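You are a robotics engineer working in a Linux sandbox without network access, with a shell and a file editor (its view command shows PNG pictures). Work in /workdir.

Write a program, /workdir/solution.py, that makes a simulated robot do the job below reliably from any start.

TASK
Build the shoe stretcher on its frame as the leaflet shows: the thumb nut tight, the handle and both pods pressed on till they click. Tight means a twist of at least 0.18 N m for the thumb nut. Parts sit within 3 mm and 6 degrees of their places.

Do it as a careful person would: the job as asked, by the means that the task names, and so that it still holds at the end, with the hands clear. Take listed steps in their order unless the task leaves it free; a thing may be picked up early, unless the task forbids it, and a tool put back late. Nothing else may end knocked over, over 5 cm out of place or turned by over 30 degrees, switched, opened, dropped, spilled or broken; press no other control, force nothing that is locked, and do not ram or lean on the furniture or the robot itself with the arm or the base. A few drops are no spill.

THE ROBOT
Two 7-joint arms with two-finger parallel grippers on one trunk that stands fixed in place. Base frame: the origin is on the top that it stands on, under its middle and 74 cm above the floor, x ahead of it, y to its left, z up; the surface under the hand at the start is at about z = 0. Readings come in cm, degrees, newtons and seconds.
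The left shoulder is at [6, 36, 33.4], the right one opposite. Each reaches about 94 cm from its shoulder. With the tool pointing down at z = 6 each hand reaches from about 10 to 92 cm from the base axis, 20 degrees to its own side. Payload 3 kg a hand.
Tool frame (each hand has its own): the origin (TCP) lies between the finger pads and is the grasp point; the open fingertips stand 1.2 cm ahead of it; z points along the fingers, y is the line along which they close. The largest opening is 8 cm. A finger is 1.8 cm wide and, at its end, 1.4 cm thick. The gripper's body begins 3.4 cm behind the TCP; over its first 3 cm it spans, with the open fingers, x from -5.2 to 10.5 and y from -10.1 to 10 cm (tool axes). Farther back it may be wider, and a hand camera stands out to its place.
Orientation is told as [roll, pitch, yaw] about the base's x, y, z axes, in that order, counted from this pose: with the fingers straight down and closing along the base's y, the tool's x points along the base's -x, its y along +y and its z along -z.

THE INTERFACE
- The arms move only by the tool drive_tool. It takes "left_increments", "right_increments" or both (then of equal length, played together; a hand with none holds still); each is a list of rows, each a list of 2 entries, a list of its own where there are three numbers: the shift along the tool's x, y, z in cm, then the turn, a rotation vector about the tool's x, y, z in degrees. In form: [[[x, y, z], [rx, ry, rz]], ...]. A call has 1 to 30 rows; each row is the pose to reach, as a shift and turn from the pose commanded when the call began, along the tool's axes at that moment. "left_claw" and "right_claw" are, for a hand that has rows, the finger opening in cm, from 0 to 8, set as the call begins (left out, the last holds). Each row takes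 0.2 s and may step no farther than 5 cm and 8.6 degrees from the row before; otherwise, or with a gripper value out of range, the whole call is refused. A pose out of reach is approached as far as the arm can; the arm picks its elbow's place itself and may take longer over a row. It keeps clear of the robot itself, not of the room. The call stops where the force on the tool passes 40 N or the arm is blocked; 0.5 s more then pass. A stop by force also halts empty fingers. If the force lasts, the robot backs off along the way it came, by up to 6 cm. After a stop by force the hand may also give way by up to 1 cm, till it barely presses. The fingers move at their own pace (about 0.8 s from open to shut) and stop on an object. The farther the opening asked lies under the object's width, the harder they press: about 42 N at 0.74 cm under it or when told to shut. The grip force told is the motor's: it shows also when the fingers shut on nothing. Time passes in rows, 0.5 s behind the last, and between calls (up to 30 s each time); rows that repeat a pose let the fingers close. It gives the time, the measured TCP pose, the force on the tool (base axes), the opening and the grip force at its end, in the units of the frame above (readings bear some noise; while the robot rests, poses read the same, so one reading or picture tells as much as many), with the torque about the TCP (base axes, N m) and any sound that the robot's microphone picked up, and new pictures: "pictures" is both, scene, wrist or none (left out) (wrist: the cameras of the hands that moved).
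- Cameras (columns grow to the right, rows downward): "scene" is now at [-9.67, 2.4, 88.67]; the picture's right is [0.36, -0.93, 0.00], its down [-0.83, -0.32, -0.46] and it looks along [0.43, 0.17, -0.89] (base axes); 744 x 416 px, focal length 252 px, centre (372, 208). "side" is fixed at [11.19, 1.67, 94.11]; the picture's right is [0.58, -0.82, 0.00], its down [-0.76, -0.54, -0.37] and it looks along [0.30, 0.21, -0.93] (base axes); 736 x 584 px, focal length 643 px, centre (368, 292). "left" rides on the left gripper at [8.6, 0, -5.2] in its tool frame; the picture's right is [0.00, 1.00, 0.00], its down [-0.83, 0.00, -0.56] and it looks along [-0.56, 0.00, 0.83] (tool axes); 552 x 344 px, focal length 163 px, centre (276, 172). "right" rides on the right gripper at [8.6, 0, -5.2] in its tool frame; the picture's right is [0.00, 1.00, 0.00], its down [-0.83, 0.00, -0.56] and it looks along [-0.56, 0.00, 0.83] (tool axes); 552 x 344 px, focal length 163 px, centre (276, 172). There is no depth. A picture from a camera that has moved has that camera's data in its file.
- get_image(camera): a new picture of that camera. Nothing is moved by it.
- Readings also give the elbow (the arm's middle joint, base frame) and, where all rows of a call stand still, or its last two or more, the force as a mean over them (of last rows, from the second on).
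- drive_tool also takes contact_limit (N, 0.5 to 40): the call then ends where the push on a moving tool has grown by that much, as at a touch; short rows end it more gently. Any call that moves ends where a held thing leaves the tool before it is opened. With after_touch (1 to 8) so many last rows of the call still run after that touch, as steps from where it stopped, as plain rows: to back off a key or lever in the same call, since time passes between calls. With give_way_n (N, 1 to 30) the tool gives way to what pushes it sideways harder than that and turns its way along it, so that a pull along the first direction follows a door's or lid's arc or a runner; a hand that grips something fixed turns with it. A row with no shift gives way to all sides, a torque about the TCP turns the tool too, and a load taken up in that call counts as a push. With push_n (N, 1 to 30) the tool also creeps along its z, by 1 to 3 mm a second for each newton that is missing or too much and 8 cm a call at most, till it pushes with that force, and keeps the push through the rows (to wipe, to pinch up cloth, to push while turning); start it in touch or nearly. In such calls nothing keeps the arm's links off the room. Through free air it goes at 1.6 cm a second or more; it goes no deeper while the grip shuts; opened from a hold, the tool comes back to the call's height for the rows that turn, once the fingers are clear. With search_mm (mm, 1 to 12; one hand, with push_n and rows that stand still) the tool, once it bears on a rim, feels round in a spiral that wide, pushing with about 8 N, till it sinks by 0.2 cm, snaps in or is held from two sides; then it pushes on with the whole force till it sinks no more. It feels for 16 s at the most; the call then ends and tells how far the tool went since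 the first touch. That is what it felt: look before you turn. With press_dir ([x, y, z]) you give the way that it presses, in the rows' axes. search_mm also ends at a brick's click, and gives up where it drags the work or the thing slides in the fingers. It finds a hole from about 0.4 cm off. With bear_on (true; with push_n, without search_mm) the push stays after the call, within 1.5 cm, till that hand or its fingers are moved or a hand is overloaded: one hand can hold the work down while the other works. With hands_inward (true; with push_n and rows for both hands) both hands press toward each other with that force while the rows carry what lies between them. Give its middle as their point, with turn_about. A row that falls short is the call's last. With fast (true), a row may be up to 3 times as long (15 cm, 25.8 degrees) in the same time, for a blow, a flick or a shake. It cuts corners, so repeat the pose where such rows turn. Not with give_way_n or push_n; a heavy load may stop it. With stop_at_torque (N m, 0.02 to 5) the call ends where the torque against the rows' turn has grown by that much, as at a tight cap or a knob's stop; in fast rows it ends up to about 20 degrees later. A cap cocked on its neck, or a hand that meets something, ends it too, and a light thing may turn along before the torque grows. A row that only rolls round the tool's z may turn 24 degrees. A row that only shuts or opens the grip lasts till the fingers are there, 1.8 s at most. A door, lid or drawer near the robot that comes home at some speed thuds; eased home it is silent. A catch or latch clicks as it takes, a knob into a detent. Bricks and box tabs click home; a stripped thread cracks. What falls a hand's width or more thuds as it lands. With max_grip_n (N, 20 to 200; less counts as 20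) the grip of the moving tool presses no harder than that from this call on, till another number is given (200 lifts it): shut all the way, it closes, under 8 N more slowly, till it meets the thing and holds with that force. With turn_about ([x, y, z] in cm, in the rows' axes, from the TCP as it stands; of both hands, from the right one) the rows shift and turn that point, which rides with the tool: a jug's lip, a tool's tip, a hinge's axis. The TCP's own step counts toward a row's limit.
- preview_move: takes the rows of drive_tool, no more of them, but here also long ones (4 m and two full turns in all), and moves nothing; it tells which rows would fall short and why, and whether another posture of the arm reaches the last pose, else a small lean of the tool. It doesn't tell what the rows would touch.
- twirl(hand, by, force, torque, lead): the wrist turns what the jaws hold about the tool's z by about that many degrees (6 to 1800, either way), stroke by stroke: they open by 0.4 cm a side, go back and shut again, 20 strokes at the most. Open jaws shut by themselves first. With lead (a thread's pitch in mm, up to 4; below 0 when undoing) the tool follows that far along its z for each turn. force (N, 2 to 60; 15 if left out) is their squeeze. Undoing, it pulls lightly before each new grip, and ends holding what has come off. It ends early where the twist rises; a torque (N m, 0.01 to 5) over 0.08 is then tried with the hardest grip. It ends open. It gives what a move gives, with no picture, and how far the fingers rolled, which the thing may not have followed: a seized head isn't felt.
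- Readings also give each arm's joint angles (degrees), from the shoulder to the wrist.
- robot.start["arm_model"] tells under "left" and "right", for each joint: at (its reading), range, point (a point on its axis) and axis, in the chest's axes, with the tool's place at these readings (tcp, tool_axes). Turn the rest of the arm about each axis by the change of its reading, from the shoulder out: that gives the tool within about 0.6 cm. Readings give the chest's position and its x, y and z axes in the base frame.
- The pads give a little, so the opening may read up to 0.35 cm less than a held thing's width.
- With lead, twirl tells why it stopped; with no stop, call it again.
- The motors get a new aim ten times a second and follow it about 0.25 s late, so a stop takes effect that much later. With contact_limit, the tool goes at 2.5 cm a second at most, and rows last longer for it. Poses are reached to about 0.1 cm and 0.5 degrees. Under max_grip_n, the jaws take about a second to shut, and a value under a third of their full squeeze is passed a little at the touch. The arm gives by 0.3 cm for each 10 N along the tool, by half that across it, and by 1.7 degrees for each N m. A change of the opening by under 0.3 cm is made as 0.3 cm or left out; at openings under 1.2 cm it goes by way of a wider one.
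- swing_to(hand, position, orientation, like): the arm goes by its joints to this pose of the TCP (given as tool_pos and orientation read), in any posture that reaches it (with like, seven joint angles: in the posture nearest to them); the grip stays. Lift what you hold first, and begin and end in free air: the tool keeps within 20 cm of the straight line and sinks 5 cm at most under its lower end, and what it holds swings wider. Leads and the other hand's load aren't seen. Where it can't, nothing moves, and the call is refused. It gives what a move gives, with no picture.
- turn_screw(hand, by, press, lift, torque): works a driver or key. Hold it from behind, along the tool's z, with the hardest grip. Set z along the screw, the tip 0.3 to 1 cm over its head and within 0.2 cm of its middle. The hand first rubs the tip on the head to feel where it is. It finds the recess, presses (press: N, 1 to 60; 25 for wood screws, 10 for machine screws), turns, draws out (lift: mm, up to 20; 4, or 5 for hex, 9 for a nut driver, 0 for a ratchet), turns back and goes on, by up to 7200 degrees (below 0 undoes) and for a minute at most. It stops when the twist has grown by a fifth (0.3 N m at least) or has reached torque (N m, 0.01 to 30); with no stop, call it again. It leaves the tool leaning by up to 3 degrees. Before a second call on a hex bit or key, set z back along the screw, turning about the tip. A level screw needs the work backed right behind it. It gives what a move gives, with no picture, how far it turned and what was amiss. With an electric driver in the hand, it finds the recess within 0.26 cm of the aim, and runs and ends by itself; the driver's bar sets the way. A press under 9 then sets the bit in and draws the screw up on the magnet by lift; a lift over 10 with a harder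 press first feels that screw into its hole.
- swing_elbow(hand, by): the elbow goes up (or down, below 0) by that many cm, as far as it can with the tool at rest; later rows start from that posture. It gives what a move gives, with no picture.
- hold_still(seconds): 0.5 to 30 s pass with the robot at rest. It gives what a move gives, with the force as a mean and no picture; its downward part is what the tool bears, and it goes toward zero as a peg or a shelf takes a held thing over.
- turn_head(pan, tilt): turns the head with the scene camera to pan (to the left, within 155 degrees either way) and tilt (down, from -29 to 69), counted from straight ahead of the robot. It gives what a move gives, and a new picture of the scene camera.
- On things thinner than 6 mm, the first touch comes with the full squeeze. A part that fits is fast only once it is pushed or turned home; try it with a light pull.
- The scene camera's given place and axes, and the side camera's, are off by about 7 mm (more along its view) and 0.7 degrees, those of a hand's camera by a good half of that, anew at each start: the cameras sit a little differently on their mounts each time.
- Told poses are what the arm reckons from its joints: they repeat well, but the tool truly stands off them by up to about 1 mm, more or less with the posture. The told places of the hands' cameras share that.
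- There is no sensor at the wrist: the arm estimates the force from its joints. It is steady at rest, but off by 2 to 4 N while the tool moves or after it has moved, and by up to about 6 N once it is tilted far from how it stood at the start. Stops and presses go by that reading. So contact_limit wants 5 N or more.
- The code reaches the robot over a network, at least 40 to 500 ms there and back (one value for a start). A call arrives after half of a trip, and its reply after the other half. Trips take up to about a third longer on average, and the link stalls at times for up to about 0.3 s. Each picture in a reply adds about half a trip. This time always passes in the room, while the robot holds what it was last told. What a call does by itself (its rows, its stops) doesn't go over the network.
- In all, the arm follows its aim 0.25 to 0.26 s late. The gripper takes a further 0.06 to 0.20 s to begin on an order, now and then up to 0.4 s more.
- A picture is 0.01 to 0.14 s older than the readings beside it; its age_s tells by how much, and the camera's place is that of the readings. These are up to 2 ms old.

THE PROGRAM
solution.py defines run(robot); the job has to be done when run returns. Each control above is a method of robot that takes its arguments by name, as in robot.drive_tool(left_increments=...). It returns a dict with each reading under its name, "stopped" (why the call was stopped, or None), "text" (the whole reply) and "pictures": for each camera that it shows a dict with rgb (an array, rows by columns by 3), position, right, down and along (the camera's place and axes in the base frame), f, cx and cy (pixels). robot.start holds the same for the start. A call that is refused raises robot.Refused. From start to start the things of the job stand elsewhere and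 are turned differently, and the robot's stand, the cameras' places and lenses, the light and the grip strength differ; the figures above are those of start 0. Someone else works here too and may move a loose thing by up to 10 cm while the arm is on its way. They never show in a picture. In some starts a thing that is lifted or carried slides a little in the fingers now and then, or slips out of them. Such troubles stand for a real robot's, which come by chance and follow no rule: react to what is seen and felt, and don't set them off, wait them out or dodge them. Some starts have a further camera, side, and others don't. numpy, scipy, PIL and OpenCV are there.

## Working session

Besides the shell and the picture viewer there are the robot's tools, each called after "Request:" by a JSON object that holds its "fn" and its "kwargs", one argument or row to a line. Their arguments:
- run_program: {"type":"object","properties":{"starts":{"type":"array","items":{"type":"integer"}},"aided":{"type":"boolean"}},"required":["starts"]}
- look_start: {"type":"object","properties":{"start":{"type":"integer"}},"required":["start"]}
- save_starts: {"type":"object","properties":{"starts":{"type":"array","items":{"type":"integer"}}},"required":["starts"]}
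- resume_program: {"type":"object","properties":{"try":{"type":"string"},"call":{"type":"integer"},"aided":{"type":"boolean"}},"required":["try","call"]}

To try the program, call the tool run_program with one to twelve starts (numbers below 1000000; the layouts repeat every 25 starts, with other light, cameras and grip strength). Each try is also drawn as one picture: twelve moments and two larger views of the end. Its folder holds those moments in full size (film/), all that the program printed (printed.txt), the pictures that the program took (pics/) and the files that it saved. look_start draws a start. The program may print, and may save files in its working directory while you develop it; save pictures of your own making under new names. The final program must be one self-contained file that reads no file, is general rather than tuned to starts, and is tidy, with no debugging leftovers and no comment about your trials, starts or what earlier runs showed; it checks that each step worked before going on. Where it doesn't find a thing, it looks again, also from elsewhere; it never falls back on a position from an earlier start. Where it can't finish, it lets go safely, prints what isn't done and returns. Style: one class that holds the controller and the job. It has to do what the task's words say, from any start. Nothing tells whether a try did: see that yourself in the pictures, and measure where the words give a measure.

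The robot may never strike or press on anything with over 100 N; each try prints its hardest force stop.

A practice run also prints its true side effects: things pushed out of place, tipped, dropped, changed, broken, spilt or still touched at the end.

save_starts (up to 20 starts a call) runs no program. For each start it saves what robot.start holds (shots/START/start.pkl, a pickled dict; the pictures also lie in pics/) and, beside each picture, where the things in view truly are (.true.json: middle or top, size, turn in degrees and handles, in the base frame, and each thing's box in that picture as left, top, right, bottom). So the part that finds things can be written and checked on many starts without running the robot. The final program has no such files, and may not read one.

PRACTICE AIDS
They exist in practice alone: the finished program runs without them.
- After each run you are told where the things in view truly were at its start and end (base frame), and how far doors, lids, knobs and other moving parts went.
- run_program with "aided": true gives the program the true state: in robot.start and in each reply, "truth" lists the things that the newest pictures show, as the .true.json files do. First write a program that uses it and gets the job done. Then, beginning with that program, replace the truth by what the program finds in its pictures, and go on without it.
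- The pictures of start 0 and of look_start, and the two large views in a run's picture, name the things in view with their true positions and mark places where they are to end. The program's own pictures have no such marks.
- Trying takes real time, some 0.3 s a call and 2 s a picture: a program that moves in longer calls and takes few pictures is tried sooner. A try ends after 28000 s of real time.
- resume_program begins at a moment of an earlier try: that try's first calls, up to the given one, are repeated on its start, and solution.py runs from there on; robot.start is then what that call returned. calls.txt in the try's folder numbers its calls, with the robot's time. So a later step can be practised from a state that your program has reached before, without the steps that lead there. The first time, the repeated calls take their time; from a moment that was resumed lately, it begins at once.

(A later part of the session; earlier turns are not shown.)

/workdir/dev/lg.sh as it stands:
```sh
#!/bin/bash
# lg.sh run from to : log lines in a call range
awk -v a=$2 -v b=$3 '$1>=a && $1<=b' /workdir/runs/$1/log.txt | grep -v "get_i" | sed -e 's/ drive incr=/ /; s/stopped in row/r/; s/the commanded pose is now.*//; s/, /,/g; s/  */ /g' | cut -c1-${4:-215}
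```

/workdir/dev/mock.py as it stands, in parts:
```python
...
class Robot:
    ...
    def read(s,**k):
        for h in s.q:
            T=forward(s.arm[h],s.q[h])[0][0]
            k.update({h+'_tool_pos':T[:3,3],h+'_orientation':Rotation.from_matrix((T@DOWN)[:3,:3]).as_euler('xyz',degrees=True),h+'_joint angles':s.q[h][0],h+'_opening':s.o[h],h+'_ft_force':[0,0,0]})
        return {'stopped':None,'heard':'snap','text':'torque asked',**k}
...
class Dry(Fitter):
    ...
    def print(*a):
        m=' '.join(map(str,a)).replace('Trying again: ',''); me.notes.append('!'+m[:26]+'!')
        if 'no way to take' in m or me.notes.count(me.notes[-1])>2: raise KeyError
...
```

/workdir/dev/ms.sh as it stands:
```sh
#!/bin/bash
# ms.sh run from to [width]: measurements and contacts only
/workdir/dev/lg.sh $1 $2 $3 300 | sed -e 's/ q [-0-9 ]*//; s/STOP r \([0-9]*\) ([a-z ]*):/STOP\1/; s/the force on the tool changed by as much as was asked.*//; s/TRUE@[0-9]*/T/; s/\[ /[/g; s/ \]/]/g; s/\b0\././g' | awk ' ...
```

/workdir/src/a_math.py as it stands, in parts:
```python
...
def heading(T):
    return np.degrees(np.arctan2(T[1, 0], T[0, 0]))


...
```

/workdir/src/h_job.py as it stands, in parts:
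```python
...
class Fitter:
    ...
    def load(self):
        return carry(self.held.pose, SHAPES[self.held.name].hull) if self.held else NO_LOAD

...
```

Request:
{"fn": "run_program", "kwargs": {
  "starts": [313,314,315,316,317,318,319,320,321,322,323,324],
  "aided": true
}}

```text
start 313: the program ran to its end; ended at 882 s after 361 calls; force stops 0; side effects: none; picture: runs/035_start313/film.png
truly, at the start (base frame, cm): left toe half middle [43.1, -5.1, 2.2], turned -90.0 degrees; right toe half middle [19.9, -4.6, 2.2], turned -100.0 degrees; heel block middle [34.6, 28.9, 2.2], turned -138.0 degrees; cone spindle middle [17.5, 14.8, 2.6], turned 66.0 degrees; knurled wheel middle [43.6, 33.3, 3.4], turned 101.0 degrees; yoke plate middle [44.8, 27.1, 1.8], turned -79.0 degrees; thumb nut middle [41.5, 40.4, 0.7], turned -81.0 degrees; stretcher handle middle [23.1, 27.3, 2.6], turned 66.0 degrees; white bunion pod middle [54.4, 36.0, 0.8], turned 7.0 degrees; blue bunion pod middle [62.1, 38.2, 0.8], turned -135.0 degrees; leaflet middle [64.6, 12.0, 13.3], turned -90.0 degrees; green strap end middle [33.7, 56.6, 0.6], turned -90.0 degrees; green strap middle [43.5, 56.5, 0.4]; red strap end middle [35.6, 62.6, 0.6], turned -90.0 degrees; red strap middle [43.5, 62.6, 0.4]; green strap end middle [53.3, 56.6, 0.6], turned -90.0 degrees
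truly, at the end (base frame, cm): left toe half middle [38.7, 3.2, 3.6], turned -90.0 degrees; right toe half middle [34.2, 3.3, 3.6], turned -90.0 degrees; heel block middle [36.5, 16.9, 3.6], turned -90.0 degrees; cone spindle middle [36.4, 16.1, 3.8], turned 1.0 degrees; knurled wheel middle [36.4, 22.0, 3.7], turned 1.0 degrees; yoke plate middle [36.4, 6.5, 5.9], turned -90.0 degrees; thumb nut middle [36.4, 5.5, 6.8], turned 90.0 degrees; stretcher handle middle [36.3, 25.3, 3.8], turned 180.0 degrees; white bunion pod middle [38.9, 2.3, 4.3], turned -61.0 degrees; blue bunion pod middle [34.0, 1.3, 4.0], turned -146.0 degrees; stretcher frame middle [36.4, 9.7, 4.0], turned -90.0 degrees; spindle rest middle [19.0, 18.1, 1.2], turned -114.0 degrees; pale lift middle [36.3, -23.0, 0.4], turned -95.0 degrees; dark lift middle [27.5, -22.9, 0.4], turned -83.0 degrees; fittings board middle [45.5, 23.5, 1.0], turned -79.0 degrees; leaflet middle [64.6, 12.0, 13.3], turned -90.0 degrees
361 The shoe stretcher is built.

start 314: the program ran to its end; ended at 1087 s after 510 calls; force stops 0; side effects: none; picture: runs/035_start314/film.png
truly, at the start (base frame, cm): left toe half middle [48.3, -4.2, 2.2], turned -77.0 degrees; right toe half middle [17.5, 2.8, 2.2], turned -78.0 degrees; heel block middle [52.6, 43.9, 2.2], turned -37.0 degrees; cone spindle middle [25.4, 19.8, 2.6], turned 89.0 degrees; knurled wheel middle [49.2, 34.2, 3.4], turned 79.0 degrees; yoke plate middle [48.0, 28.0, 1.8], turned -101.0 degrees; thumb nut middle [46.3, 8.3, 0.7], turned -88.0 degrees; stretcher handle middle [25.8, 33.6, 2.6], turned 89.0 degrees; white bunion pod middle [31.8, 15.1, 0.8], turned -134.0 degrees; blue bunion pod middle [12.4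, 13.9, 0.8], turned -59.0 degrees; leaflet middle [64.6, 17.0, 13.3], turned -90.0 degrees; wing nut middle [52.3, -20.1, 1.2], turned -90.0 degrees; rubber top piece middle [45.0, -18.0, 0.4], turned -80.0 degrees; stretcher frame middle [36.5, 14.8, 4.0], turned -90.0 degrees; pale lift middle [36.4, -18.0, 0.4], turned -95.0 degrees; fittings board middle [47.2, 24.4, 1.0], turned -101.0 degrees
truly, at the end (base frame, cm): left toe half middle [38.7, 8.3, 3.6], turned -90.0 degrees; right toe half middle [34.2, 8.3, 3.6], turned -90.0 degrees; heel block middle [36.4, 21.9, 3.6], turned -90.0 degrees; cone spindle middle [36.5, 21.1, 3.8], turned 1.0 degrees; knurled wheel middle [36.4, 27.0, 3.7], turned 1.0 degrees; yoke plate middle [36.4, 11.6, 5.9], turned -90.0 degrees; thumb nut middle [36.5, 10.5, 6.8], turned -127.0 degrees; stretcher handle middle [36.4, 30.4, 3.8], turned 177.0 degrees; white bunion pod middle [38.9, 7.3, 4.3], turned -60.0 degrees; blue bunion pod middle [34.0, 6.4, 4.0], turned -120.0 degrees; stretcher frame middle [36.5, 14.7, 4.0], turned -90.0 degrees; spindle rest middle [25.5, 23.4, 1.2], turned -91.0 degrees; fittings board middle [47.2, 24.4, 1.0], turned -101.0 degrees; pale lift middle [36.4, -18.0, 0.4], turned -95.0 degrees; dark lift middle [27.5, -17.9, 0.4], turned -83.0 degrees; leaflet middle [64.6, 17.0, 13.3], turned -90.0 degrees
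510 The shoe stretcher is built.

start 315: the program ran to its end; ended at 885 s after 400 calls; force stops 0; side effects: none; picture: runs/035_start315/film.png
truly, at the start (base frame, cm): left toe half middle [48.2, -9.7, 2.2], turned -90.0 degrees; right toe half middle [22.0, -6.9, 2.2], turned -89.0 degrees; heel block middle [34.5, 35.4, 2.2], turned -118.0 degrees; cone spindle middle [22.2, 14.1, 2.6], turned 98.0 degrees; knurled wheel middle [48.5, 28.5, 3.4], turned 90.0 degrees; yoke plate middle [48.5, 22.2, 1.8], turned -90.0 degrees; thumb nut middle [30.3, 3.1, 0.7], turned -25.0 degrees; stretcher handle middle [20.3, 27.7, 2.6], turned 98.0 degrees; white bunion pod middle [52.5, 16.0, 0.8], turned 149.0 degrees; blue bunion pod middle [37.7, 26.5, 0.8], turned 154.0 degrees; leaflet middle [64.6, 12.0, 13.3], turned -90.0 degrees; green strap middle [43.5, 56.5, 0.4]; green strap end middle [53.3, 56.6, 0.6], turned -90.0 degrees; wing nut middle [52.3, -25.2, 1.2], turned -90.0 degrees; red strap end middle [51.4, 62.6, 0.6], turned -90.0 degrees; red strap middle [43.5, 62.6, 0.4]
truly, at the end (base frame, cm): left toe half middle [38.7, 3.3, 3.6], turned -90.0 degrees; right toe half middle [34.2, 3.4, 3.6], turned -90.0 degrees; heel block middle [36.4, 17.0, 3.6], turned -90.0 degrees; cone spindle middle [36.4, 16.1, 3.8], turned -180.0 degrees; knurled wheel middle [36.4, 21.9, 3.7], turned 1.0 degrees; yoke plate middle [36.4, 6.7, 5.9], turned -90.0 degrees; thumb nut middle [36.5, 5.6, 6.8], turned -53.0 degrees; stretcher handle middle [36.4, 25.3, 3.8], turned -180.0 degrees; white bunion pod middle [38.9, 2.4, 4.3], turned -61.0 degrees; blue bunion pod middle [34.0, 1.4, 4.0], turned -161.0 degrees; stretcher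 frame middle [36.5, 9.7, 4.0], turned -90.0 degrees; spindle rest middle [21.7, 17.7, 1.2], turned -82.0 degrees; fittings board middle [48.5, 18.5, 1.0], turned -90.0 degrees; pale lift middle [36.3, -23.0, 0.4], turned -95.0 degrees; dark lift middle [27.5, -22.9, 0.4], turned -83.0 degrees; leaflet middle [64.6, 12.0, 13.3], turned -90.0 degrees
400 The shoe stretcher is built.

start 316: the program ran to its end; ended at 1048 s after 379 calls; force stops 0; side effects: none; picture: runs/035_start316/film.png
truly, at the start (base frame, cm): left toe half middle [48.8, -0.8, 2.2], turned -115.0 degrees; right toe half middle [20.4, 8.8, 2.2], turned -70.0 degrees; heel block middle [39.0, 39.9, 2.2], turned 16.0 degrees; cone spindle middle [23.0, 27.8, 2.6], turned 108.0 degrees; knurled wheel middle [48.9, 37.6, 3.4], turned 84.0 degrees; yoke plate middle [49.0, 31.2, 1.8], turned -89.0 degrees; thumb nut middle [33.5, 2.4, 0.7], turned -153.0 degrees; stretcher handle middle [18.7, 40.9, 2.6], turned 108.0 degrees; white bunion pod middle [41.5, 31.1, 0.8], turned -117.0 degrees; blue bunion pod middle [49.5, 44.8, 0.8], turned -91.0 degrees; leaflet middle [64.6, 22.0, 13.3], turned -90.0 degrees; wing nut middle [52.3, -15.1, 1.2], turned -90.0 degrees; rubber top piece middle [45.0, -13.0, 0.4], turned -80.0 degrees; fittings board middle [49.1, 27.6, 1.0], turned -89.0 degrees; green strap middle [43.5, 66.5, 0.4]; green strap end middle [53.3, 66.6, 0.6], turned -90.0 degrees
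truly, at the end (base frame, cm): left toe half middle [38.8, 13.3, 3.6], turned -90.0 degrees; right toe half middle [34.3, 13.3, 3.6], turned -90.0 degrees; heel block middle [36.5, 27.0, 3.6], turned -90.0 degrees; cone spindle middle [36.4, 26.1, 3.8], turned 1.0 degrees; knurled wheel middle [36.3, 32.0, 3.7], turned 1.0 degrees; yoke plate middle [36.5, 16.6, 5.9], turned -90.0 degrees; thumb nut middle [36.5, 15.5, 6.8], turned 174.0 degrees; stretcher handle middle [36.3, 35.3, 3.8], turned -179.0 degrees; white bunion pod middle [39.0, 12.3, 4.3], turned -163.0 degrees; blue bunion pod middle [34.1, 11.3, 4.0], turned 126.0 degrees; stretcher frame middle [36.5, 19.7, 4.0], turned -90.0 degrees; fittings board middle [49.1, 27.6, 1.0], turned -89.0 degrees; pale lift middle [36.4, -13.0, 0.4], turned -95.0 degrees; spindle rest middle [21.9, 31.2, 1.2], turned -72.0 degrees; dark lift middle [27.5, -12.9, 0.4], turned -83.0 degrees; leaflet middle [64.6, 22.0, 13.3], turned -90.0 degrees
350 the blue pod slipped out of the fingers.
379 The shoe stretcher is built.

start 317: the program ran to its end; ended at 812 s after 318 calls; force stops 0; side effects: none; picture: runs/035_start317/film.png
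truly, at the start (base frame, cm): left toe half middle [49.6, -4.6, 2.2], turned -104.0 degrees; right toe half middle [25.7, 1.6, 2.2], turned -97.0 degrees; heel block middle [39.1, 33.7, 2.2], turned 124.0 degrees; cone spindle middle [27.0, 22.1, 2.6], turned 99.0 degrees; knurled wheel middle [49.3, 27.6, 3.4], turned 93.0 degrees; yoke plate middle [49.6, 21.2, 1.8], turned -87.0 degrees; thumb nut middle [54.0, 43.0, 0.7], turned 42.0 degrees; stretcher handle middle [24.8, 35.6, 2.6], turned 99.0 degrees; white bunion pod middle [41.4, 26.9, 0.8], turned 137.0 degrees; blue bunion pod middle [31.4, 9.3, 0.8], turned 120.0 degrees; leaflet middle [64.6, 12.0, 13.3], turned -90.0 degrees; green strap end middle [33.7, 56.6, 0.6], turned -90.0 degrees; green strap middle [43.5, 56.5, 0.4]; red strap end middle [35.6, 62.6, 0.6], turned -90.0 degrees; red strap middle [43.5, 62.6, 0.4]; green strap end middle [53.3, 56.6, 0.6], turned -90.0 degrees
truly, at the end (base frame, cm): left toe half middle [38.7, 3.4, 3.6], turned -90.0 degrees; right toe half middle [34.2, 3.3, 3.6], turned -90.0 degrees; heel block middle [36.4, 17.0, 3.6], turned -90.0 degrees; cone spindle middle [36.4, 16.1, 3.8], turned 1.0 degrees; knurled wheel middle [36.4, 21.9, 3.7], turned 1.0 degrees; yoke plate middle [36.5, 6.6, 5.9], turned -90.0 degrees; thumb nut middle [36.4, 5.6, 6.8], turned -35.0 degrees; stretcher handle middle [36.3, 25.3, 3.8], turned -180.0 degrees; white bunion pod middle [38.9, 2.4, 4.3], turned -60.0 degrees; blue bunion pod middle [34.0, 1.4, 4.0], turned -159.0 degrees; stretcher frame middle [36.4, 9.7, 4.0], turned -90.0 degrees; fittings board middle [49.7, 17.6, 1.0], turned -87.0 degrees; pale lift middle [36.4, -23.0, 0.4], turned -95.0 degrees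; dark lift middle [27.5, -22.9, 0.4], turned -83.0 degrees; spindle rest middle [26.4, 25.6, 1.2], turned -80.0 degrees; leaflet middle [64.6, 12.0, 13.3], turned -90.0 degrees
318 The shoe stretcher is built.

start 318: the program ran to its end; ended at 683 s after 278 calls; force stops 0; side effects: none; picture: runs/035_start318/film.png
truly, at the start (base frame, cm): left toe half middle [50.4, -2.0, 2.2], turned -101.0 degrees; right toe half middle [26.8, -1.4, 2.2], turned -64.0 degrees; heel block middle [51.9, 39.6, 2.2], turned -166.0 degrees; cone spindle middle [27.7, 20.5, 2.6], turned 98.0 degrees; knurled wheel middle [50.1, 29.6, 3.4], turned 90.0 degrees; yoke plate middle [50.1, 23.3, 1.8], turned -90.0 degrees; thumb nut middle [41.7, 33.4, 0.7], turned -71.0 degrees; stretcher handle middle [25.8, 34.1, 2.6], turned 98.0 degrees; white bunion pod middle [16.6, 9.7, 0.8], turned -8.0 degrees; blue bunion pod middle [34.2, 29.5, 0.8], turned 93.0 degrees; green strap end middle [33.7, 56.6, 0.6], turned -90.0 degrees; green strap middle [43.5, 56.5, 0.4]; red strap end middle [35.6, 62.6, 0.6], turned -90.0 degrees; leaflet middle [64.6, 12.0, 13.3], turned -90.0 degrees; red strap middle [43.5, 62.6, 0.4]; green strap end middle [53.3, 56.6, 0.6], turned -90.0 degrees
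truly, at the end (base frame, cm): left toe half middle [38.7, 3.3, 3.6], turned -90.0 degrees; right toe half middle [34.2, 3.3, 3.6], turned -90.0 degrees; heel block middle [36.5, 17.0, 3.6], turned -90.0 degrees; cone spindle middle [36.5, 16.0, 3.8], turned 179.0 degrees; knurled wheel middle [36.6, 22.0, 3.7], turned 0.0 degrees; yoke plate middle [36.5, 6.6, 5.9], turned -90.0 degrees; thumb nut middle [36.5, 5.5, 6.8], turned -146.0 degrees; stretcher handle middle [36.6, 25.3, 3.8], turned 179.0 degrees; white bunion pod middle [38.9, 2.3, 4.3], turned -60.0 degrees; blue bunion pod middle [34.0, 1.3, 4.0], turned -125.0 degrees; stretcher frame middle [36.5, 9.7, 4.0], turned -90.0 degrees; spindle rest middle [27.2, 24.0, 1.2], turned -82.0 degrees; pale lift middle [36.3, -23.0, 0.4], turned -95.0 degrees; fittings board middle [50.0, 19.9, 1.0], turned -91.0 degrees; dark lift middle [27.5, -22.9, 0.4], turned -83.0 degrees; leaflet middle [64.6, 12.0, 13.3], turned -90.0 degrees
278 The shoe stretcher is built.

start 319: the program ran to its end; ended at 765 s after 331 calls; force stops 0; side effects: none; picture: runs/035_start319/film.png
truly, at the start (base frame, cm): left toe half middle [43.0, -11.1, 2.2], turned -91.0 degrees; right toe half middle [27.4, -6.3, 2.2], turned -73.0 degrees; heel block middle [31.9, 27.7, 2.2], turned 144.0 degrees; cone spindle middle [20.2, 18.0, 2.6], turned 79.0 degrees; knurled wheel middle [48.8, 27.7, 3.4], turned 91.0 degrees; yoke plate middle [48.9, 21.4, 1.8], turned -89.0 degrees; thumb nut middle [40.8, 26.1, 0.7], turned 148.0 degrees; stretcher handle middle [22.8, 31.5, 2.6], turned 79.0 degrees; white bunion pod middle [29.8, 11.2, 0.8], turned 34.0 degrees; blue bunion pod middle [30.2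, 35.4, 0.8], turned 112.0 degrees; leaflet middle [64.6, 12.0, 13.3], turned -90.0 degrees; green strap middle [43.5, 56.5, 0.4]; green strap end middle [53.3, 56.6, 0.6], turned -90.0 degrees; green strap end middle [33.7, 56.6, 0.6], turned -90.0 degrees; stretcher frame middle [36.5, 9.8, 4.0], turned -90.0 degrees; red strap middle [43.5, 62.6, 0.4]
truly, at the end (base frame, cm): left toe half middle [38.7, 3.3, 3.6], turned -90.0 degrees; right toe half middle [34.2, 3.3, 3.6], turned -90.0 degrees; heel block middle [36.5, 16.9, 3.6], turned -91.0 degrees; cone spindle middle [36.5, 16.0, 3.8], turned 0.0 degrees; knurled wheel middle [36.5, 22.0, 3.7], turned 0.0 degrees; yoke plate middle [36.4, 6.6, 5.9], turned -90.0 degrees; thumb nut middle [36.4, 5.5, 6.8], turned 99.0 degrees; stretcher handle middle [36.5, 25.3, 3.8], turned 180.0 degrees; white bunion pod middle [38.9, 2.3, 4.3], turned -80.0 degrees; blue bunion pod middle [34.0, 1.4, 4.0], turned -131.0 degrees; stretcher frame middle [36.5, 9.7, 4.0], turned -90.0 degrees; fittings board middle [48.9, 17.7, 1.0], turned -89.0 degrees; spindle rest middle [20.9, 21.5, 1.2], turned -101.0 degrees; pale lift middle [36.3, -23.0, 0.4], turned -95.0 degrees; dark lift middle [27.5, -22.9, 0.4], turned -83.0 degrees; leaflet middle [64.6, 12.0, 13.3], turned -90.0 degrees
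70 the right half slipped out of the fingers.
331 The shoe stretcher is built.

start 320: the program ran to its end; ended at 801 s after 303 calls; force stops 0; side effects: none; picture: runs/035_start320/film.png
truly, at the start (base frame, cm): left toe half middle [49.8, 15.0, 2.2], turned -96.0 degrees; right toe half middle [15.1, 20.7, 2.2], turned -82.0 degrees; heel block middle [37.7, 53.1, 2.2], turned 73.0 degrees; cone spindle middle [22.1, 39.4, 2.6], turned 96.0 degrees; knurled wheel middle [49.0, 48.0, 3.4], turned 92.0 degrees; yoke plate middle [49.2, 41.6, 1.8], turned -88.0 degrees; thumb nut middle [34.8, 8.5, 0.7], turned -17.0 degrees; stretcher handle middle [20.7, 53.0, 2.6], turned 96.0 degrees; white bunion pod middle [21.3, 61.0, 0.8], turned -31.0 degrees; blue bunion pod middle [49.3, 55.3, 0.8], turned -52.0 degrees; wing nut middle [52.3, -5.1, 1.2], turned -90.0 degrees; rubber top piece middle [45.0, -3.0, 0.4], turned -80.0 degrees; pale lift middle [36.3, -3.0, 0.4], turned -95.0 degrees; leaflet middle [64.6, -23.0, 13.3], turned -90.0 degrees; dark lift middle [27.5, -2.9, 0.4], turned -83.0 degrees; wooden caul middle [46.2, -23.0, 1.8], turned -90.0 degrees
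truly, at the end (base frame, cm): left toe half middle [38.8, 23.3, 3.6], turned -90.0 degrees; right toe half middle [34.2, 23.3, 3.6], turned -90.0 degrees; heel block middle [36.5, 37.0, 3.6], turned -90.0 degrees; cone spindle middle [36.5, 36.0, 3.8], turned 179.0 degrees; knurled wheel middle [36.6, 42.0, 3.7], turned 0.0 degrees; yoke plate middle [36.5, 26.6, 5.9], turned -89.0 degrees; thumb nut middle [36.5, 25.5, 6.8], turned -97.0 degrees; stretcher handle middle [36.6, 45.3, 3.8], turned 178.0 degrees; white bunion pod middle [39.0, 22.4, 4.3], turned -70.0 degrees; blue bunion pod middle [34.0, 21.4, 4.0], turned -137.0 degrees; stretcher frame middle [36.5, 29.7, 4.0], turned -90.0 degrees; leaflet middle [64.6, 32.0, 13.3], turned -90.0 degrees; pale lift middle [36.3, -3.0, 0.4], turned -95.0 degrees; rubber top piece middle [45.0, -3.0, 0.4], turned -80.0 degrees; fittings board middle [49.2, 38.0, 1.0], turned -88.0 degrees; dark lift middle [27.5, -2.9, 0.4], turned -83.0 degrees
303 The shoe stretcher is built.

start 321: the program ran to its end; ended at 855 s after 314 calls; force stops 0; side effects: none; picture: runs/035_start321/film.png
truly, at the start (base frame, cm): left toe half middle [48.9, -10.9, 2.2], turned -78.0 degrees; right toe half middle [28.4, -8.5, 2.2], turned -72.0 degrees; heel block middle [30.2, 39.6, 2.2], turned -100.0 degrees; cone spindle middle [26.0, 15.8, 2.6], turned 90.0 degrees; knurled wheel middle [44.0, 32.0, 3.4], turned 100.0 degrees; yoke plate middle [45.1, 25.7, 1.8], turned -80.0 degrees; thumb nut middle [48.6, 5.2, 0.7], turned 165.0 degrees; stretcher handle middle [26.0, 29.6, 2.6], turned 90.0 degrees; white bunion pod middle [20.1, 3.3, 0.8], turned -22.0 degrees; blue bunion pod middle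 [37.2, 31.7, 0.8], turned -54.0 degrees; leaflet middle [64.6, 12.0, 13.3], turned -90.0 degrees; green strap middle [43.5, 56.5, 0.4]; green strap end middle [53.3, 56.6, 0.6], turned -90.0 degrees; green strap end middle [33.7, 56.6, 0.6], turned -90.0 degrees; red strap middle [43.5, 62.6, 0.4]; red strap end middle [51.4, 62.6, 0.6], turned -90.0 degrees
truly, at the end (base frame, cm): left toe half middle [38.8, 3.3, 3.6], turned -90.0 degrees; right toe half middle [34.3, 3.3, 3.6], turned -90.0 degrees; heel block middle [36.5, 17.0, 3.6], turned -90.0 degrees; cone spindle middle [36.6, 16.1, 3.8], turned 0.0 degrees; knurled wheel middle [36.6, 22.0, 3.7], turned 0.0 degrees; yoke plate middle [36.6, 6.6, 5.9], turned -89.0 degrees; thumb nut middle [36.5, 5.6, 6.8], turned 79.0 degrees; stretcher handle middle [36.7, 25.3, 3.8], turned 179.0 degrees; white bunion pod middle [39.0, 2.3, 4.3], turned -61.0 degrees; blue bunion pod middle [34.1, 1.4, 4.0], turned -146.0 degrees; stretcher frame middle [36.5, 9.7, 4.0], turned -90.0 degrees; spindle rest middle [26.0, 19.4, 1.2], turned -90.0 degrees; fittings board middle [45.7, 22.1, 1.0], turned -80.0 degrees; pale lift middle [36.3, -23.0, 0.4], turned -95.0 degrees; dark lift middle [27.5, -22.9, 0.4], turned -83.0 degrees; leaflet middle [64.6, 12.0, 13.3], turned -90.0 degrees
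314 The shoe stretcher is built.

start 322: the program ran to its end; ended at 767 s after 290 calls; force stops 0; side effects: none; picture: runs/035_start322/film.png
truly, at the start (base frame, cm): left toe half middle [49.1, -10.3, 2.2], turned -105.0 degrees; right toe half middle [23.9, -6.3, 2.2], turned -86.0 degrees; heel block middle [46.9, 38.0, 2.2], turned 0.0 degrees; cone spindle middle [26.6, 22.2, 2.6], turned 98.0 degrees; knurled wheel middle [47.5, 27.8, 3.4], turned 91.0 degrees; yoke plate middle [47.6, 21.4, 1.8], turned -89.0 degrees; thumb nut middle [20.7, 5.8, 0.7], turned -39.0 degrees; stretcher handle middle [24.7, 35.8, 2.6], turned 98.0 degrees; white bunion pod middle [32.9, -11.7, 0.8], turned -36.0 degrees; blue bunion pod middle [41.6, 18.3, 0.8], turned 116.0 degrees; leaflet middle [64.6, 12.0, 13.3], turned -90.0 degrees; fittings board middle [47.6, 17.8, 1.0], turned -89.0 degrees; green strap middle [43.5, 56.5, 0.4]; green strap end middle [53.3, 56.6, 0.6], turned -90.0 degrees; spindle rest middle [26.1, 25.7, 1.2], turned -82.0 degrees; green strap end middle [33.7, 56.6, 0.6], turned -90.0 degrees
truly, at the end (base frame, cm): left toe half middle [38.8, 3.3, 3.6], turned -90.0 degrees; right toe half middle [34.2, 3.3, 3.6], turned -90.0 degrees; heel block middle [36.5, 16.9, 3.6], turned -90.0 degrees; cone spindle middle [36.5, 16.0, 3.8], turned 180.0 degrees; knurled wheel middle [36.5, 22.0, 3.7], turned 179.0 degrees; yoke plate middle [36.5, 6.6, 5.9], turned -90.0 degrees; thumb nut middle [36.5, 5.5, 6.8], turned -71.0 degrees; stretcher handle middle [36.4, 25.3, 3.8], turned -180.0 degrees; white bunion pod middle [38.9, 2.3, 4.3], turned -71.0 degrees; blue bunion pod middle [34.0, 1.3, 4.0],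 turned -22.0 degrees; stretcher frame middle [36.5, 9.7, 4.0], turned -90.0 degrees; fittings board middle [47.6, 17.8, 1.0], turned -89.0 degrees; pale lift middle [36.4, -23.0, 0.4], turned -95.0 degrees; dark lift middle [27.5, -22.9, 0.4], turned -83.0 degrees; leaflet middle [64.6, 12.0, 13.3], turned -90.0 degrees; spindle rest middle [26.0, 25.7, 1.2], turned -82.0 degrees
290 The shoe stretcher is built.

start 323: the program ran to its end; ended at 767 s after 339 calls; force stops 0; side effects: none; picture: runs/035_start323/film.png
truly, at the start (base frame, cm): left toe half middle [51.5, -0.5, 2.2], turned -88.0 degrees; right toe half middle [29.1, 0.9, 2.2], turned -84.0 degrees; heel block middle [36.2, 40.9, 2.2], turned 44.0 degrees; cone spindle middle [22.9, 20.9, 2.6], turned 104.0 degrees; knurled wheel middle [45.7, 33.7, 3.4], turned 92.0 degrees; yoke plate middle [45.9, 27.4, 1.8], turned -88.0 degrees; thumb nut middle [33.2, 49.8, 0.7], turned 44.0 degrees; stretcher handle middle [19.5, 34.2, 2.6], turned 104.0 degrees; white bunion pod middle [30.4, 30.0, 0.8], turned -79.0 degrees; blue bunion pod middle [37.5, -4.5, 0.8], turned 110.0 degrees; leaflet middle [64.6, 17.0, 13.3], turned -90.0 degrees; green strap end middle [33.7, 61.6, 0.6], turned -90.0 degrees; green strap middle [43.5, 61.5, 0.4]; red strap end middle [35.6, 67.6, 0.6], turned -90.0 degrees; red strap middle [43.5, 67.6, 0.4]; green strap end middle [53.3, 61.6, 0.6], turned -90.0 degrees
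truly, at the end (base frame, cm): left toe half middle [38.8, 8.3, 3.6], turned -90.0 degrees; right toe half middle [34.2, 8.3, 3.6], turned -91.0 degrees; heel block middle [36.4, 22.0, 3.6], turned -90.0 degrees; cone spindle middle [36.4, 21.1, 3.8], turned 1.0 degrees; knurled wheel middle [36.4, 27.2, 3.7], turned 19.0 degrees; yoke plate middle [36.5, 11.6, 5.9], turned -90.0 degrees; thumb nut middle [36.4, 10.6, 6.8], turned -27.0 degrees; stretcher handle middle [36.3, 30.3, 3.8], turned -180.0 degrees; white bunion pod middle [39.0, 7.4, 4.3], turned -62.0 degrees; blue bunion pod middle [33.9, 6.4, 4.0], turned -149.0 degrees; stretcher frame middle [36.4, 14.7, 4.0], turned -90.0 degrees; fittings board middle [46.1, 23.7, 1.0], turned -89.0 degrees; spindle rest middle [22.0, 24.3, 1.2], turned -76.0 degrees; pale lift middle [36.4, -18.0, 0.4], turned -95.0 degrees; dark lift middle [27.5, -17.9, 0.4], turned -83.0 degrees; leaflet middle [64.6, 17.0, 13.3], turned -90.0 degrees
339 The shoe stretcher is built.

start 324: the program ran to its end; ended at 685 s after 277 calls; force stops 2, the hardest at 42 N; side effects: none; picture: runs/035_start324/film.png
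truly, at the start (base frame, cm): left toe half middle [52.3, 25.9, 2.2], turned -90.0 degrees; right toe half middle [30.2, 20.9, 2.2], turned -90.0 degrees; heel block middle [10.4, 65.6, 2.2], turned 64.0 degrees; cone spindle middle [20.9, 44.4, 2.6], turned 96.0 degrees; knurled wheel middle [47.2, 57.5, 3.4], turned 98.0 degrees; yoke plate middle [48.0, 51.2, 1.8], turned -82.0 degrees; thumb nut middle [38.0, 66.0, 0.7], turned 145.0 degrees; stretcher handle middle [19.4, 58.0, 2.6], turned 96.0 degrees; white bunion pod middle [27.4, 54.7, 0.8], turned -3.0 degrees; blue bunion pod middle [43.7, 15.9, 0.8], turned 30.0 degrees; leaflet middle [64.6, -13.0, 13.3], turned -90.0 degrees; wing nut middle [52.3, 4.9, 1.2], turned -90.0 degrees; rubber top piece middle [44.9, 7.0, 0.4], turned -80.0 degrees; pressure bar middle [52.3, -13.0, 1.6], turned -90.0 degrees; wooden caul middle [46.2, -13.0, 1.8], turned -90.0 degrees; bar rest middle [49.0, -13.0, 0.6], turned -90.0 degrees
truly, at the end (base frame, cm): left toe half middle [38.8, 33.3, 3.6], turned -90.0 degrees; right toe half middle [34.2, 33.3, 3.6], turned -90.0 degrees; heel block middle [36.5, 47.0, 3.6], turned -89.0 degrees; cone spindle middle [36.5, 46.1, 3.8], turned -180.0 degrees; knurled wheel middle [36.4, 51.9, 3.7], turned 1.0 degrees; yoke plate middle [36.5, 36.6, 5.9], turned -90.0 degrees; thumb nut middle [36.5, 35.6, 6.8], turned 113.0 degrees; stretcher handle middle [36.4, 55.3, 3.8], turned 176.0 degrees; white bunion pod middle [39.0, 32.4, 4.3], turned -64.0 degrees; blue bunion pod middle [34.1, 31.3, 4.0], turned -130.0 degrees; stretcher frame middle [36.5, 39.7, 4.0], turned -90.0 degrees; leaflet middle [64.6, 42.0, 13.3], turned -90.0 degrees; fittings board middle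 [48.5, 47.6, 1.0], turned -82.0 degrees; rubber top piece middle [44.9, 7.0, 0.4], turned -80.0 degrees; pale lift middle [36.3, 7.0, 0.4], turned -95.0 degrees; wing nut middle [52.3, 4.9, 1.2], turned -90.0 degrees
277 The shoe stretcher is built.
```

```bash
cd /workdir; cat > dev/dig.sh <<'E'
#!/bin/bash
# dig.sh NNN : digest of a run
cd /workdir
for r in runs/$1_*; do echo "== ${r#runs/}" $(grep -h '!!' $r/log.txt | sed -e 's/ *[0-9]* !! /:/; s/Trying again: //; s/does not lie where it seemed to/moved/; s/slipped out of the fingers/slip/; s/The shoe.*//; s/[Tt]he //g' | tr '\n' ' ') $(grep -h 'END' $r/log.txt | sed 's/.*END//') "| tw" $(grep " twirl" $r/log.txt | tail -n +4 | sed -e "s/.*\[[0-9.]*, [0-9.]*, \([0-9.]*\)\] \[.*F .* o \([0-9.]*\) q [-0-9 ]*/\1 /; s/STOP the twist at the wrist rose to the torque asked for/TQ/; s/STOP it turns too hard, or the strokes slip, at about/HARD/; s/{'fingers rolled': '//; s/.0', 'strokes': '/:/; s/'.*//")
grep -h "passed its limit\|blocked\|leant\|REFUSED\|out of reach\|crack\|thud" $r/log.txt | sed -e 's/ q [-0-9 ]*//; s/stopped in row/r/; s/the force on the tool passed its limit at//; s/(the readings.*//; s/  */ /g' | cut -c1-190 | head -3; done
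E
chmod +x dev/dig.sh; dev/dig.sh 035
```

```text
== 035_start313 106:right half moved. 361: cpu 227 | tw 7.73 TQ 174:4
== 035_start314 245:handle moved. 329:white pod would not go on. 377:white pod would not go on. 433:white pod would not go on. 510: cpu 220 | tw 7.8 TQ 34:3
== 035_start315 328:white pod would not go on. 400: cpu 171 | tw 7.85 TQ 11:2
== 035_start316 46:left half moved. 284:white pod did not come between fingers. 325:blue pod moved. 350:blue pod slip. 379: cpu 238 | tw 7.86 TQ 41:2
== 035_start317 318: cpu 276 | tw 7.77 TQ 202:4
== 035_start318 278: cpu 106 | tw 7.86 TQ 44:3
== 035_start319 70:right half slip. 260:white pod moved. 268:white pod moved. 331: cpu 252 | tw 7.89 TQ 51:2
== 035_start320 261:blue pod moved. 303: cpu 148 | tw 7.64 TQ 464:6
== 035_start321 154:nut moved. 314: cpu 248 | tw 8.09 671:7 7.83 TQ 241:4
== 035_start322 290: cpu 147 | tw 8.03 720:6 7.94 TQ 198:5
== 035_start323 339: cpu 187 | tw 7.82 TQ 59:3
 49 130 . R drive incr=10 > [30.45, 4.86, 24.99] [-0.4, -0.7, -40.4] F [-2.6, 1.6, 0.4] o 2.7{'right hand out of reach, approached as far as the arm can': 'row 9 (row 9: joint 2, 7 at its en
 50 131 . R drive incr=3 > [30.96, 4.8, 25.0] [0.0, -1.1, -40.9] F [-1.0, -1.2, 0.9] o 2.7{'right hand out of reach, approached as far as the arm can': 'row 2 (row 2: joint 2, 7 at its end (
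== 035_start324 277: cpu 120 | tw 7.83 TQ 2:2
247 630 . L drive incr=15 push=30 pres=[-0.0, 0.0, 1.0] > [39.16, 32.31, 6.72] [-0.1, -0.1, -60.1] F [1.1, -0.9, 3.2] o 0.02STOP r 4 (left hand): 41 N 
275 681 . L drive incr=15 push=30 pres=[-0.0, -0.0, 1.0] > [34.02, 31.36, 6.41] [0.4, 0.1, -119.5] F [-2.1, 0.2, 5.2] o 0.04STOP r 2 (left hand): 42 N 
```

```bash
cd /workdir; dev/ms.sh 035_start314 280 480 175 | grep -E "PLAN|!!|cont=(7|13)|MEAS" | awk '/cont=/{p=$0; getline; sub(/slid/,"",$0); print substr(p,1,100); print "      " $0; next} /MEAS/{next} {print}' | cut -c1-175 | head -64
```

```text
297 694 . R 7 cont=7 > [39.29,6.59,6.3] [-.6,74.0,-70.6] F [.1,-.3,-.2] o 1.47STOP7 
      298 694 MEAS white pod s0.79  [.04 -. .11 .24 -2.44 .63] miss [.02 .14 -.82] [2.7 -. .] fr [-.01 -.08 -.07] c [38.99 7.35 5.11] T [39.0,7.4,5.1] -61.0 0
303 700 . R 7 cont=7 > [39.44,6.65,6.49] [-.6,74.0,-70.6] F [.2,-.5,1.4] o 1.47STOP5 
      304 700 MEAS white pod s0.83  [.07 -.01 .12 .35 -3.45 .74] miss [-.12 .08 -1.03] [3.7 .2 .] fr [-.01 -.11 -.06] c [39.13 7.41 5.33] T [39.2,7.5,5.2] -61.0 0
309 706 . R 7 cont=7 > [39.35,6.56,6.33] [-.6,74.0,-70.6] F [-1.1,-.4,-.9] o 1.47STOP5 
      310 706 MEAS white pod s0.81  [.1 -. .11 .32 -3.68 .79] miss [-.03 .21 -.89] [4. .2 .] fr [. -.07 -.06] c [39.05 7.31 5.19] T [39.1,7.4,5.1] -61.0 0
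319 716 . R 7 cont=7 > [39.34,6.75,6.42] [5.3,78.3,-64.9] F [-.7,-.3,1.4] o 1.47STOP4 
      320 716 MEAS white pod s0.83  [.15 -. .09 .25 -4.22 .57] miss [-.01 -.13 -1.09] [-.1 .3 .] fr [.01 -.08 -.06] c [39.05 7.57 5.39] T [39.0,7.6,5.2] -61.0 5
329 732 !! Trying again: the white pod would not go on.
334 738 PLAN white pod right mount c10.7 take [26.09 -.68 1.55] 0,-16,36 put [39.29 6.81 5.52] 0,74,-70 w2.8 n38 7.0s
349 774 . R 7 cont=7 > [39.51,6.81,6.56] [.7,74.0,-69.2] F [-.1,-.2,3.0] o 1.5STOP4 
      350 774 MEAS white pod s0.84  [.01 -. .04 .59 -1.78 .29] miss [-.2 -.03 -1.1] [1.9 .3 .] fr [.02 -.07 -.08] c [39.24 7.52 5.38] T [39.3,7.6,5.2] -61.0 4
355 780 . R 7 cont=7 > [39.16,6.77,6.57] [.7,74.0,-69.3] F [-.4,-1.1,2.1] o 1.5STOP3 
      356 780 MEAS white pod s0.84  [.06 -. .05 .56 -3.38 .19] miss [.13 .03 -1.1] [3.4 .9 .] fr [.02 -.09 -.05] c [38.9 7.46 5.41] T [38.9,7.5,5.2] -61.0 3
361 785 . R 8 cont=7 > [39.32,6.8,6.57] [.7,74.0,-69.3] F [-.3,-1.0,2.3] o 1.5STOP4 
      362 785 MEAS white pod s0.80  [.08 -. .05 .43 -4.08 -.25] miss [-.07 .02 -1.12] [3.9 1.6 .] fr [. -.08 -.06] c [39.07 7.49 5.42] T [39.1,7.6,5.2] -61.0 3
367 791 . R 7 cont=7 > [39.27,6.8,6.56] [.7,74.0,-69.3] F [-.2,-.5,3.5] o 1.5STOP4 
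      368 791 MEAS white pod s0.81  [.1 -.01 .03 .43 -3.93 -.5] miss [-.01 .03 -1.13] [3.7 1.8 .] fr [.02 -.08 -.06] c [39.02 7.48 5.43] T [39.0,7.5,5.2] -61.0 3
377 806 !! Trying again: the white pod would not go on.
382 812 PLAN white pod left mount c10.6 take [26.2 -.53 1.51] 0,-12,32 put [39.27 6.85 5.52] 0,78,-70 w2.8 n39 9.3s
404 866 . L 8 cont=7 > [39.29,6.72,6.3] [-1.3,78.1,-71.1] F [.1,.1,3.4] o 1.5STOP6 
      405 866 MEAS white pod s0.72  [.05 -. -.04 -.03 -1.63 .53] miss [.03 .2 -.9] [1.9 -.3 .] fr [.06 -.03 -.08] c [39.05 7.32 5.17] T [39.0,7.3,5.1] -61.0 0
410 872 . L 7 cont=7 > [39.36,7.1,6.41] [-1.3,78.1,-71.1] F [.7,-.1,5.0] o 1.47STOP5 
      411 872 MEAS white pod s0.79  [.07 .02 -.05 -.38 -2.1 .22] miss [-.09 -.17 -1.04] [2.2 .2 .] fr [.05 -.03 -.09] c [39.16 7.7 5.31] T [39.1,7.7,5.2] -61.0 0
416 878 . L 8 cont=7 > [39.44,6.91,6.42] [-1.3,78.0,-71.1] F [-.5,.2,4.8] o 1.47STOP4 
      417 878 MEAS white pod s0.80  [.11 .02 -.07 -.45 -2.39 -.04] miss [-.2 .05 -1.1] [2.4 .6 .] fr [.04 -.01 -.1] c [39.25 7.5 5.35] T [39.2,7.5,5.2] -61.0 0
422 883 . L 7 cont=7 > [39.09,6.9,6.42] [-1.4,78.1,-71.1] F [1.5,1.2,4.5] o 1.47STOP4 
      423 883 MEAS white pod s0.77  [.13 .02 -.09 -.45 -2. -.13] miss [.16 .06 -1.12] [2. .5 .] fr [.05 -.02 -.09] c [38.9 7.48 5.38] T [38.9,7.5,5.2] -61.0 0
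433 902 !! Trying again: the white pod would not go on.
438 908 PLAN white pod left mount c15.9 take [26.21 -.36 1.51] 0,-12,32 put [39.27 6.85 5.52] 0,78,-70 w2.8 n38 56.8s
454 970 . L 8 cont=7 > [39.26,6.72,5.82] [.0,78.0,-70.1] F [-.7,1.1,6.1] o 1.5
      455 970 MEAS white pod s0.80  [.13 .02 -.03 -.08 -2.51 .62] miss [.04 .19 -.52] [2.7 .2 .] fr [.07 -.04 -.11] c [39.05 7.34 4.77] T [39.0,7.3,4.7] -61.0 0
462 985 PLAN blue pod right stage c5.9 take [12.37 13.5 1.37] 0,0,114 put [20.15 3.98 1.38] 0,0,120 w2.6 n19 6.8s
```

```bash
cd /workdir; export OMP_NUM_THREADS=1; python - <<'E'
exec(open('/workdir/dev/lib.py').read())
for run in ('035_start314','035_start315'):
  L=pickle.load(open('/workdir/runs/%s/looks.pkl'%run,'rb')); last=None
  for l in L:
    if 'frame' in l['world']:
        f=l['world']['frame']; s='%.2f %.2f %.1f'%(f[0,3],f[1,3],heading(f))
        if s!=last and l['n']<300: print(l['n'],l['hand'][0],s,l['truth'].get('frame',{}).get('centre','')[:2],end=' | ')
        last=s
  print()
E
dev/ms.sh 035_start315 290 360 175 | grep -E "PLAN|!!|cont=(7|13)|MEAS" | awk '/cont=/{p=$0; getline; sub(/slid/,"",$0); print "      " $0; next} /MEAS/{next} {print}' | cut -c1-175 | head -14; dev/ms.sh 035_start314 286 297 175 | grep MEAS
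```

```text
5 l 36.16 14.70 -89.8 [36.5, 14.8] | 28 r 36.45 14.81 -89.9 [36.5, 14.8] | 83 l 36.45 14.79 -89.9 [36.5, 14.8] | 85 l 36.45 14.78 -89.9 [36.5, 14.8] | 87 l 36.43 14.78 -89.9 [36.5, 14.8] | 105 l 36.44 14.79 -89.9 [36.5, 14.8] | 111 r 36.43 14.79 -90.0 [36.5, 14.8] | 148 l 36.43 14.79 -89.9 [36.5, 14.7] | 166 l 36.44 14.78 -89.8 [36.5, 14.7] | 189 l 36.46 14.80 -89.7 [36.5, 14.7] | 214 l 36.48 14.81 -89.8 [36.6, 14.8] | 232 l 36.51 14.82 -89.8 [36.6, 14.8] | 
5 l 36.88 9.93 -90.2 [36.5, 9.8] | 27 r 36.40 9.64 -90.1 [36.5, 9.8] | 75 l 36.44 9.63 -90.1 [36.4, 9.8] | 77 l 36.47 9.63 -90.1 [36.4, 9.8] | 79 l 36.50 9.64 -90.0 [36.4, 9.8] | 99 l 36.48 9.64 -90.0 [36.4, 9.7] | 101 l 36.47 9.63 -90.0 [36.4, 9.7] | 109 r 36.48 9.64 -90.0 [36.4, 9.7] | 127 r 36.41 9.71 -90.1 [36.4, 9.7] | 151 l 36.38 9.71 -90.1 [36.4, 9.7] | 168 l 36.39 9.71 -90.1 [36.4, 9.7] | 225 l 36.42 9.73 -90.0 [36.5, 9.8] | 243 l 36.42 9.73 -90.1 [36.5, 9.8] | 
      301 708 MEAS white pod s0.71  [.12 .05 .01 .52 -1.63 .35] miss [-.01 .04 -1.02] [1.6 .2 .] fr [.13 .03 -.1] c [39.05 2.44 5.27] T [39.0,2.4,5.2] -62.0 3
      307 714 MEAS white pod s0.78  [.14 .04 .02 .7 -1.95 .5] miss [-. .08 -1.05] [2. .1 .] fr [.12 .02 -.09] c [39.03 2.4 5.32] T [39.0,2.4,5.2] -62.0 3
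      313 720 MEAS white pod s0.83  [.17 .04 .01 .59 -2.57 .34] miss [-.05 .22 -1.03] [2.5 .5 .] fr [.14 .04 -.08] c [39.1 2.29 5.31] T [39.0,2.3,5.2] -62.0 3
      319 726 MEAS white pod s0.77  [.19 .04 .01 .59 -2.73 .31] miss [-.05 -.09 -1.07] [2.6 .6 .] fr [.14 . -.09] c [39.1 2.56 5.34] T [39.0,2.6,5.2] -62.0 2
328 742 !! Trying again: the white pod would not go on.
333 748 PLAN white pod right mount c7.2 take [43.85 -14.23 1.51] 0,-12,58 put [39.16 1.75 5.52] 0,78,-70 w2.8 n41 7.9s
      353 795 MEAS white pod s0.59  [-.02 -.02 .09 .65 1.74 .82] miss [-.19 .01 -.8] [-1. -1.5 -.] fr [-.05 .06 -.] c [39.08 2.45 5.16] T [39.2,2.2,5.2] -61.0 1
      360 803 . R 7 cont=7 > [39.06,1.81,5.91] [-.5,77.8,-70.7] F [2.8,-1.6,1.1] o 1.46
294 689 MEAS white pod s0.73 slid [-.01 -. .13 .24 -.13 .59] miss [.05 -.18 -1.85] [.5 -.9 -.] fr [-.01 -.09 -.07] c [38.99 7.63 6.14] T [39.0,7.6,6.1] -62.0 0
296 691 MEAS white pod s0.81 slid [.01 -.01 .12 .44 -1.11 .79] miss [.04 .02 -1.26] [1.5 -.7 -.] fr [-.02 -.08 -.07] c [38.98 7.44 5.55] T [39.0,7.5,5.5] -61.0 0
```

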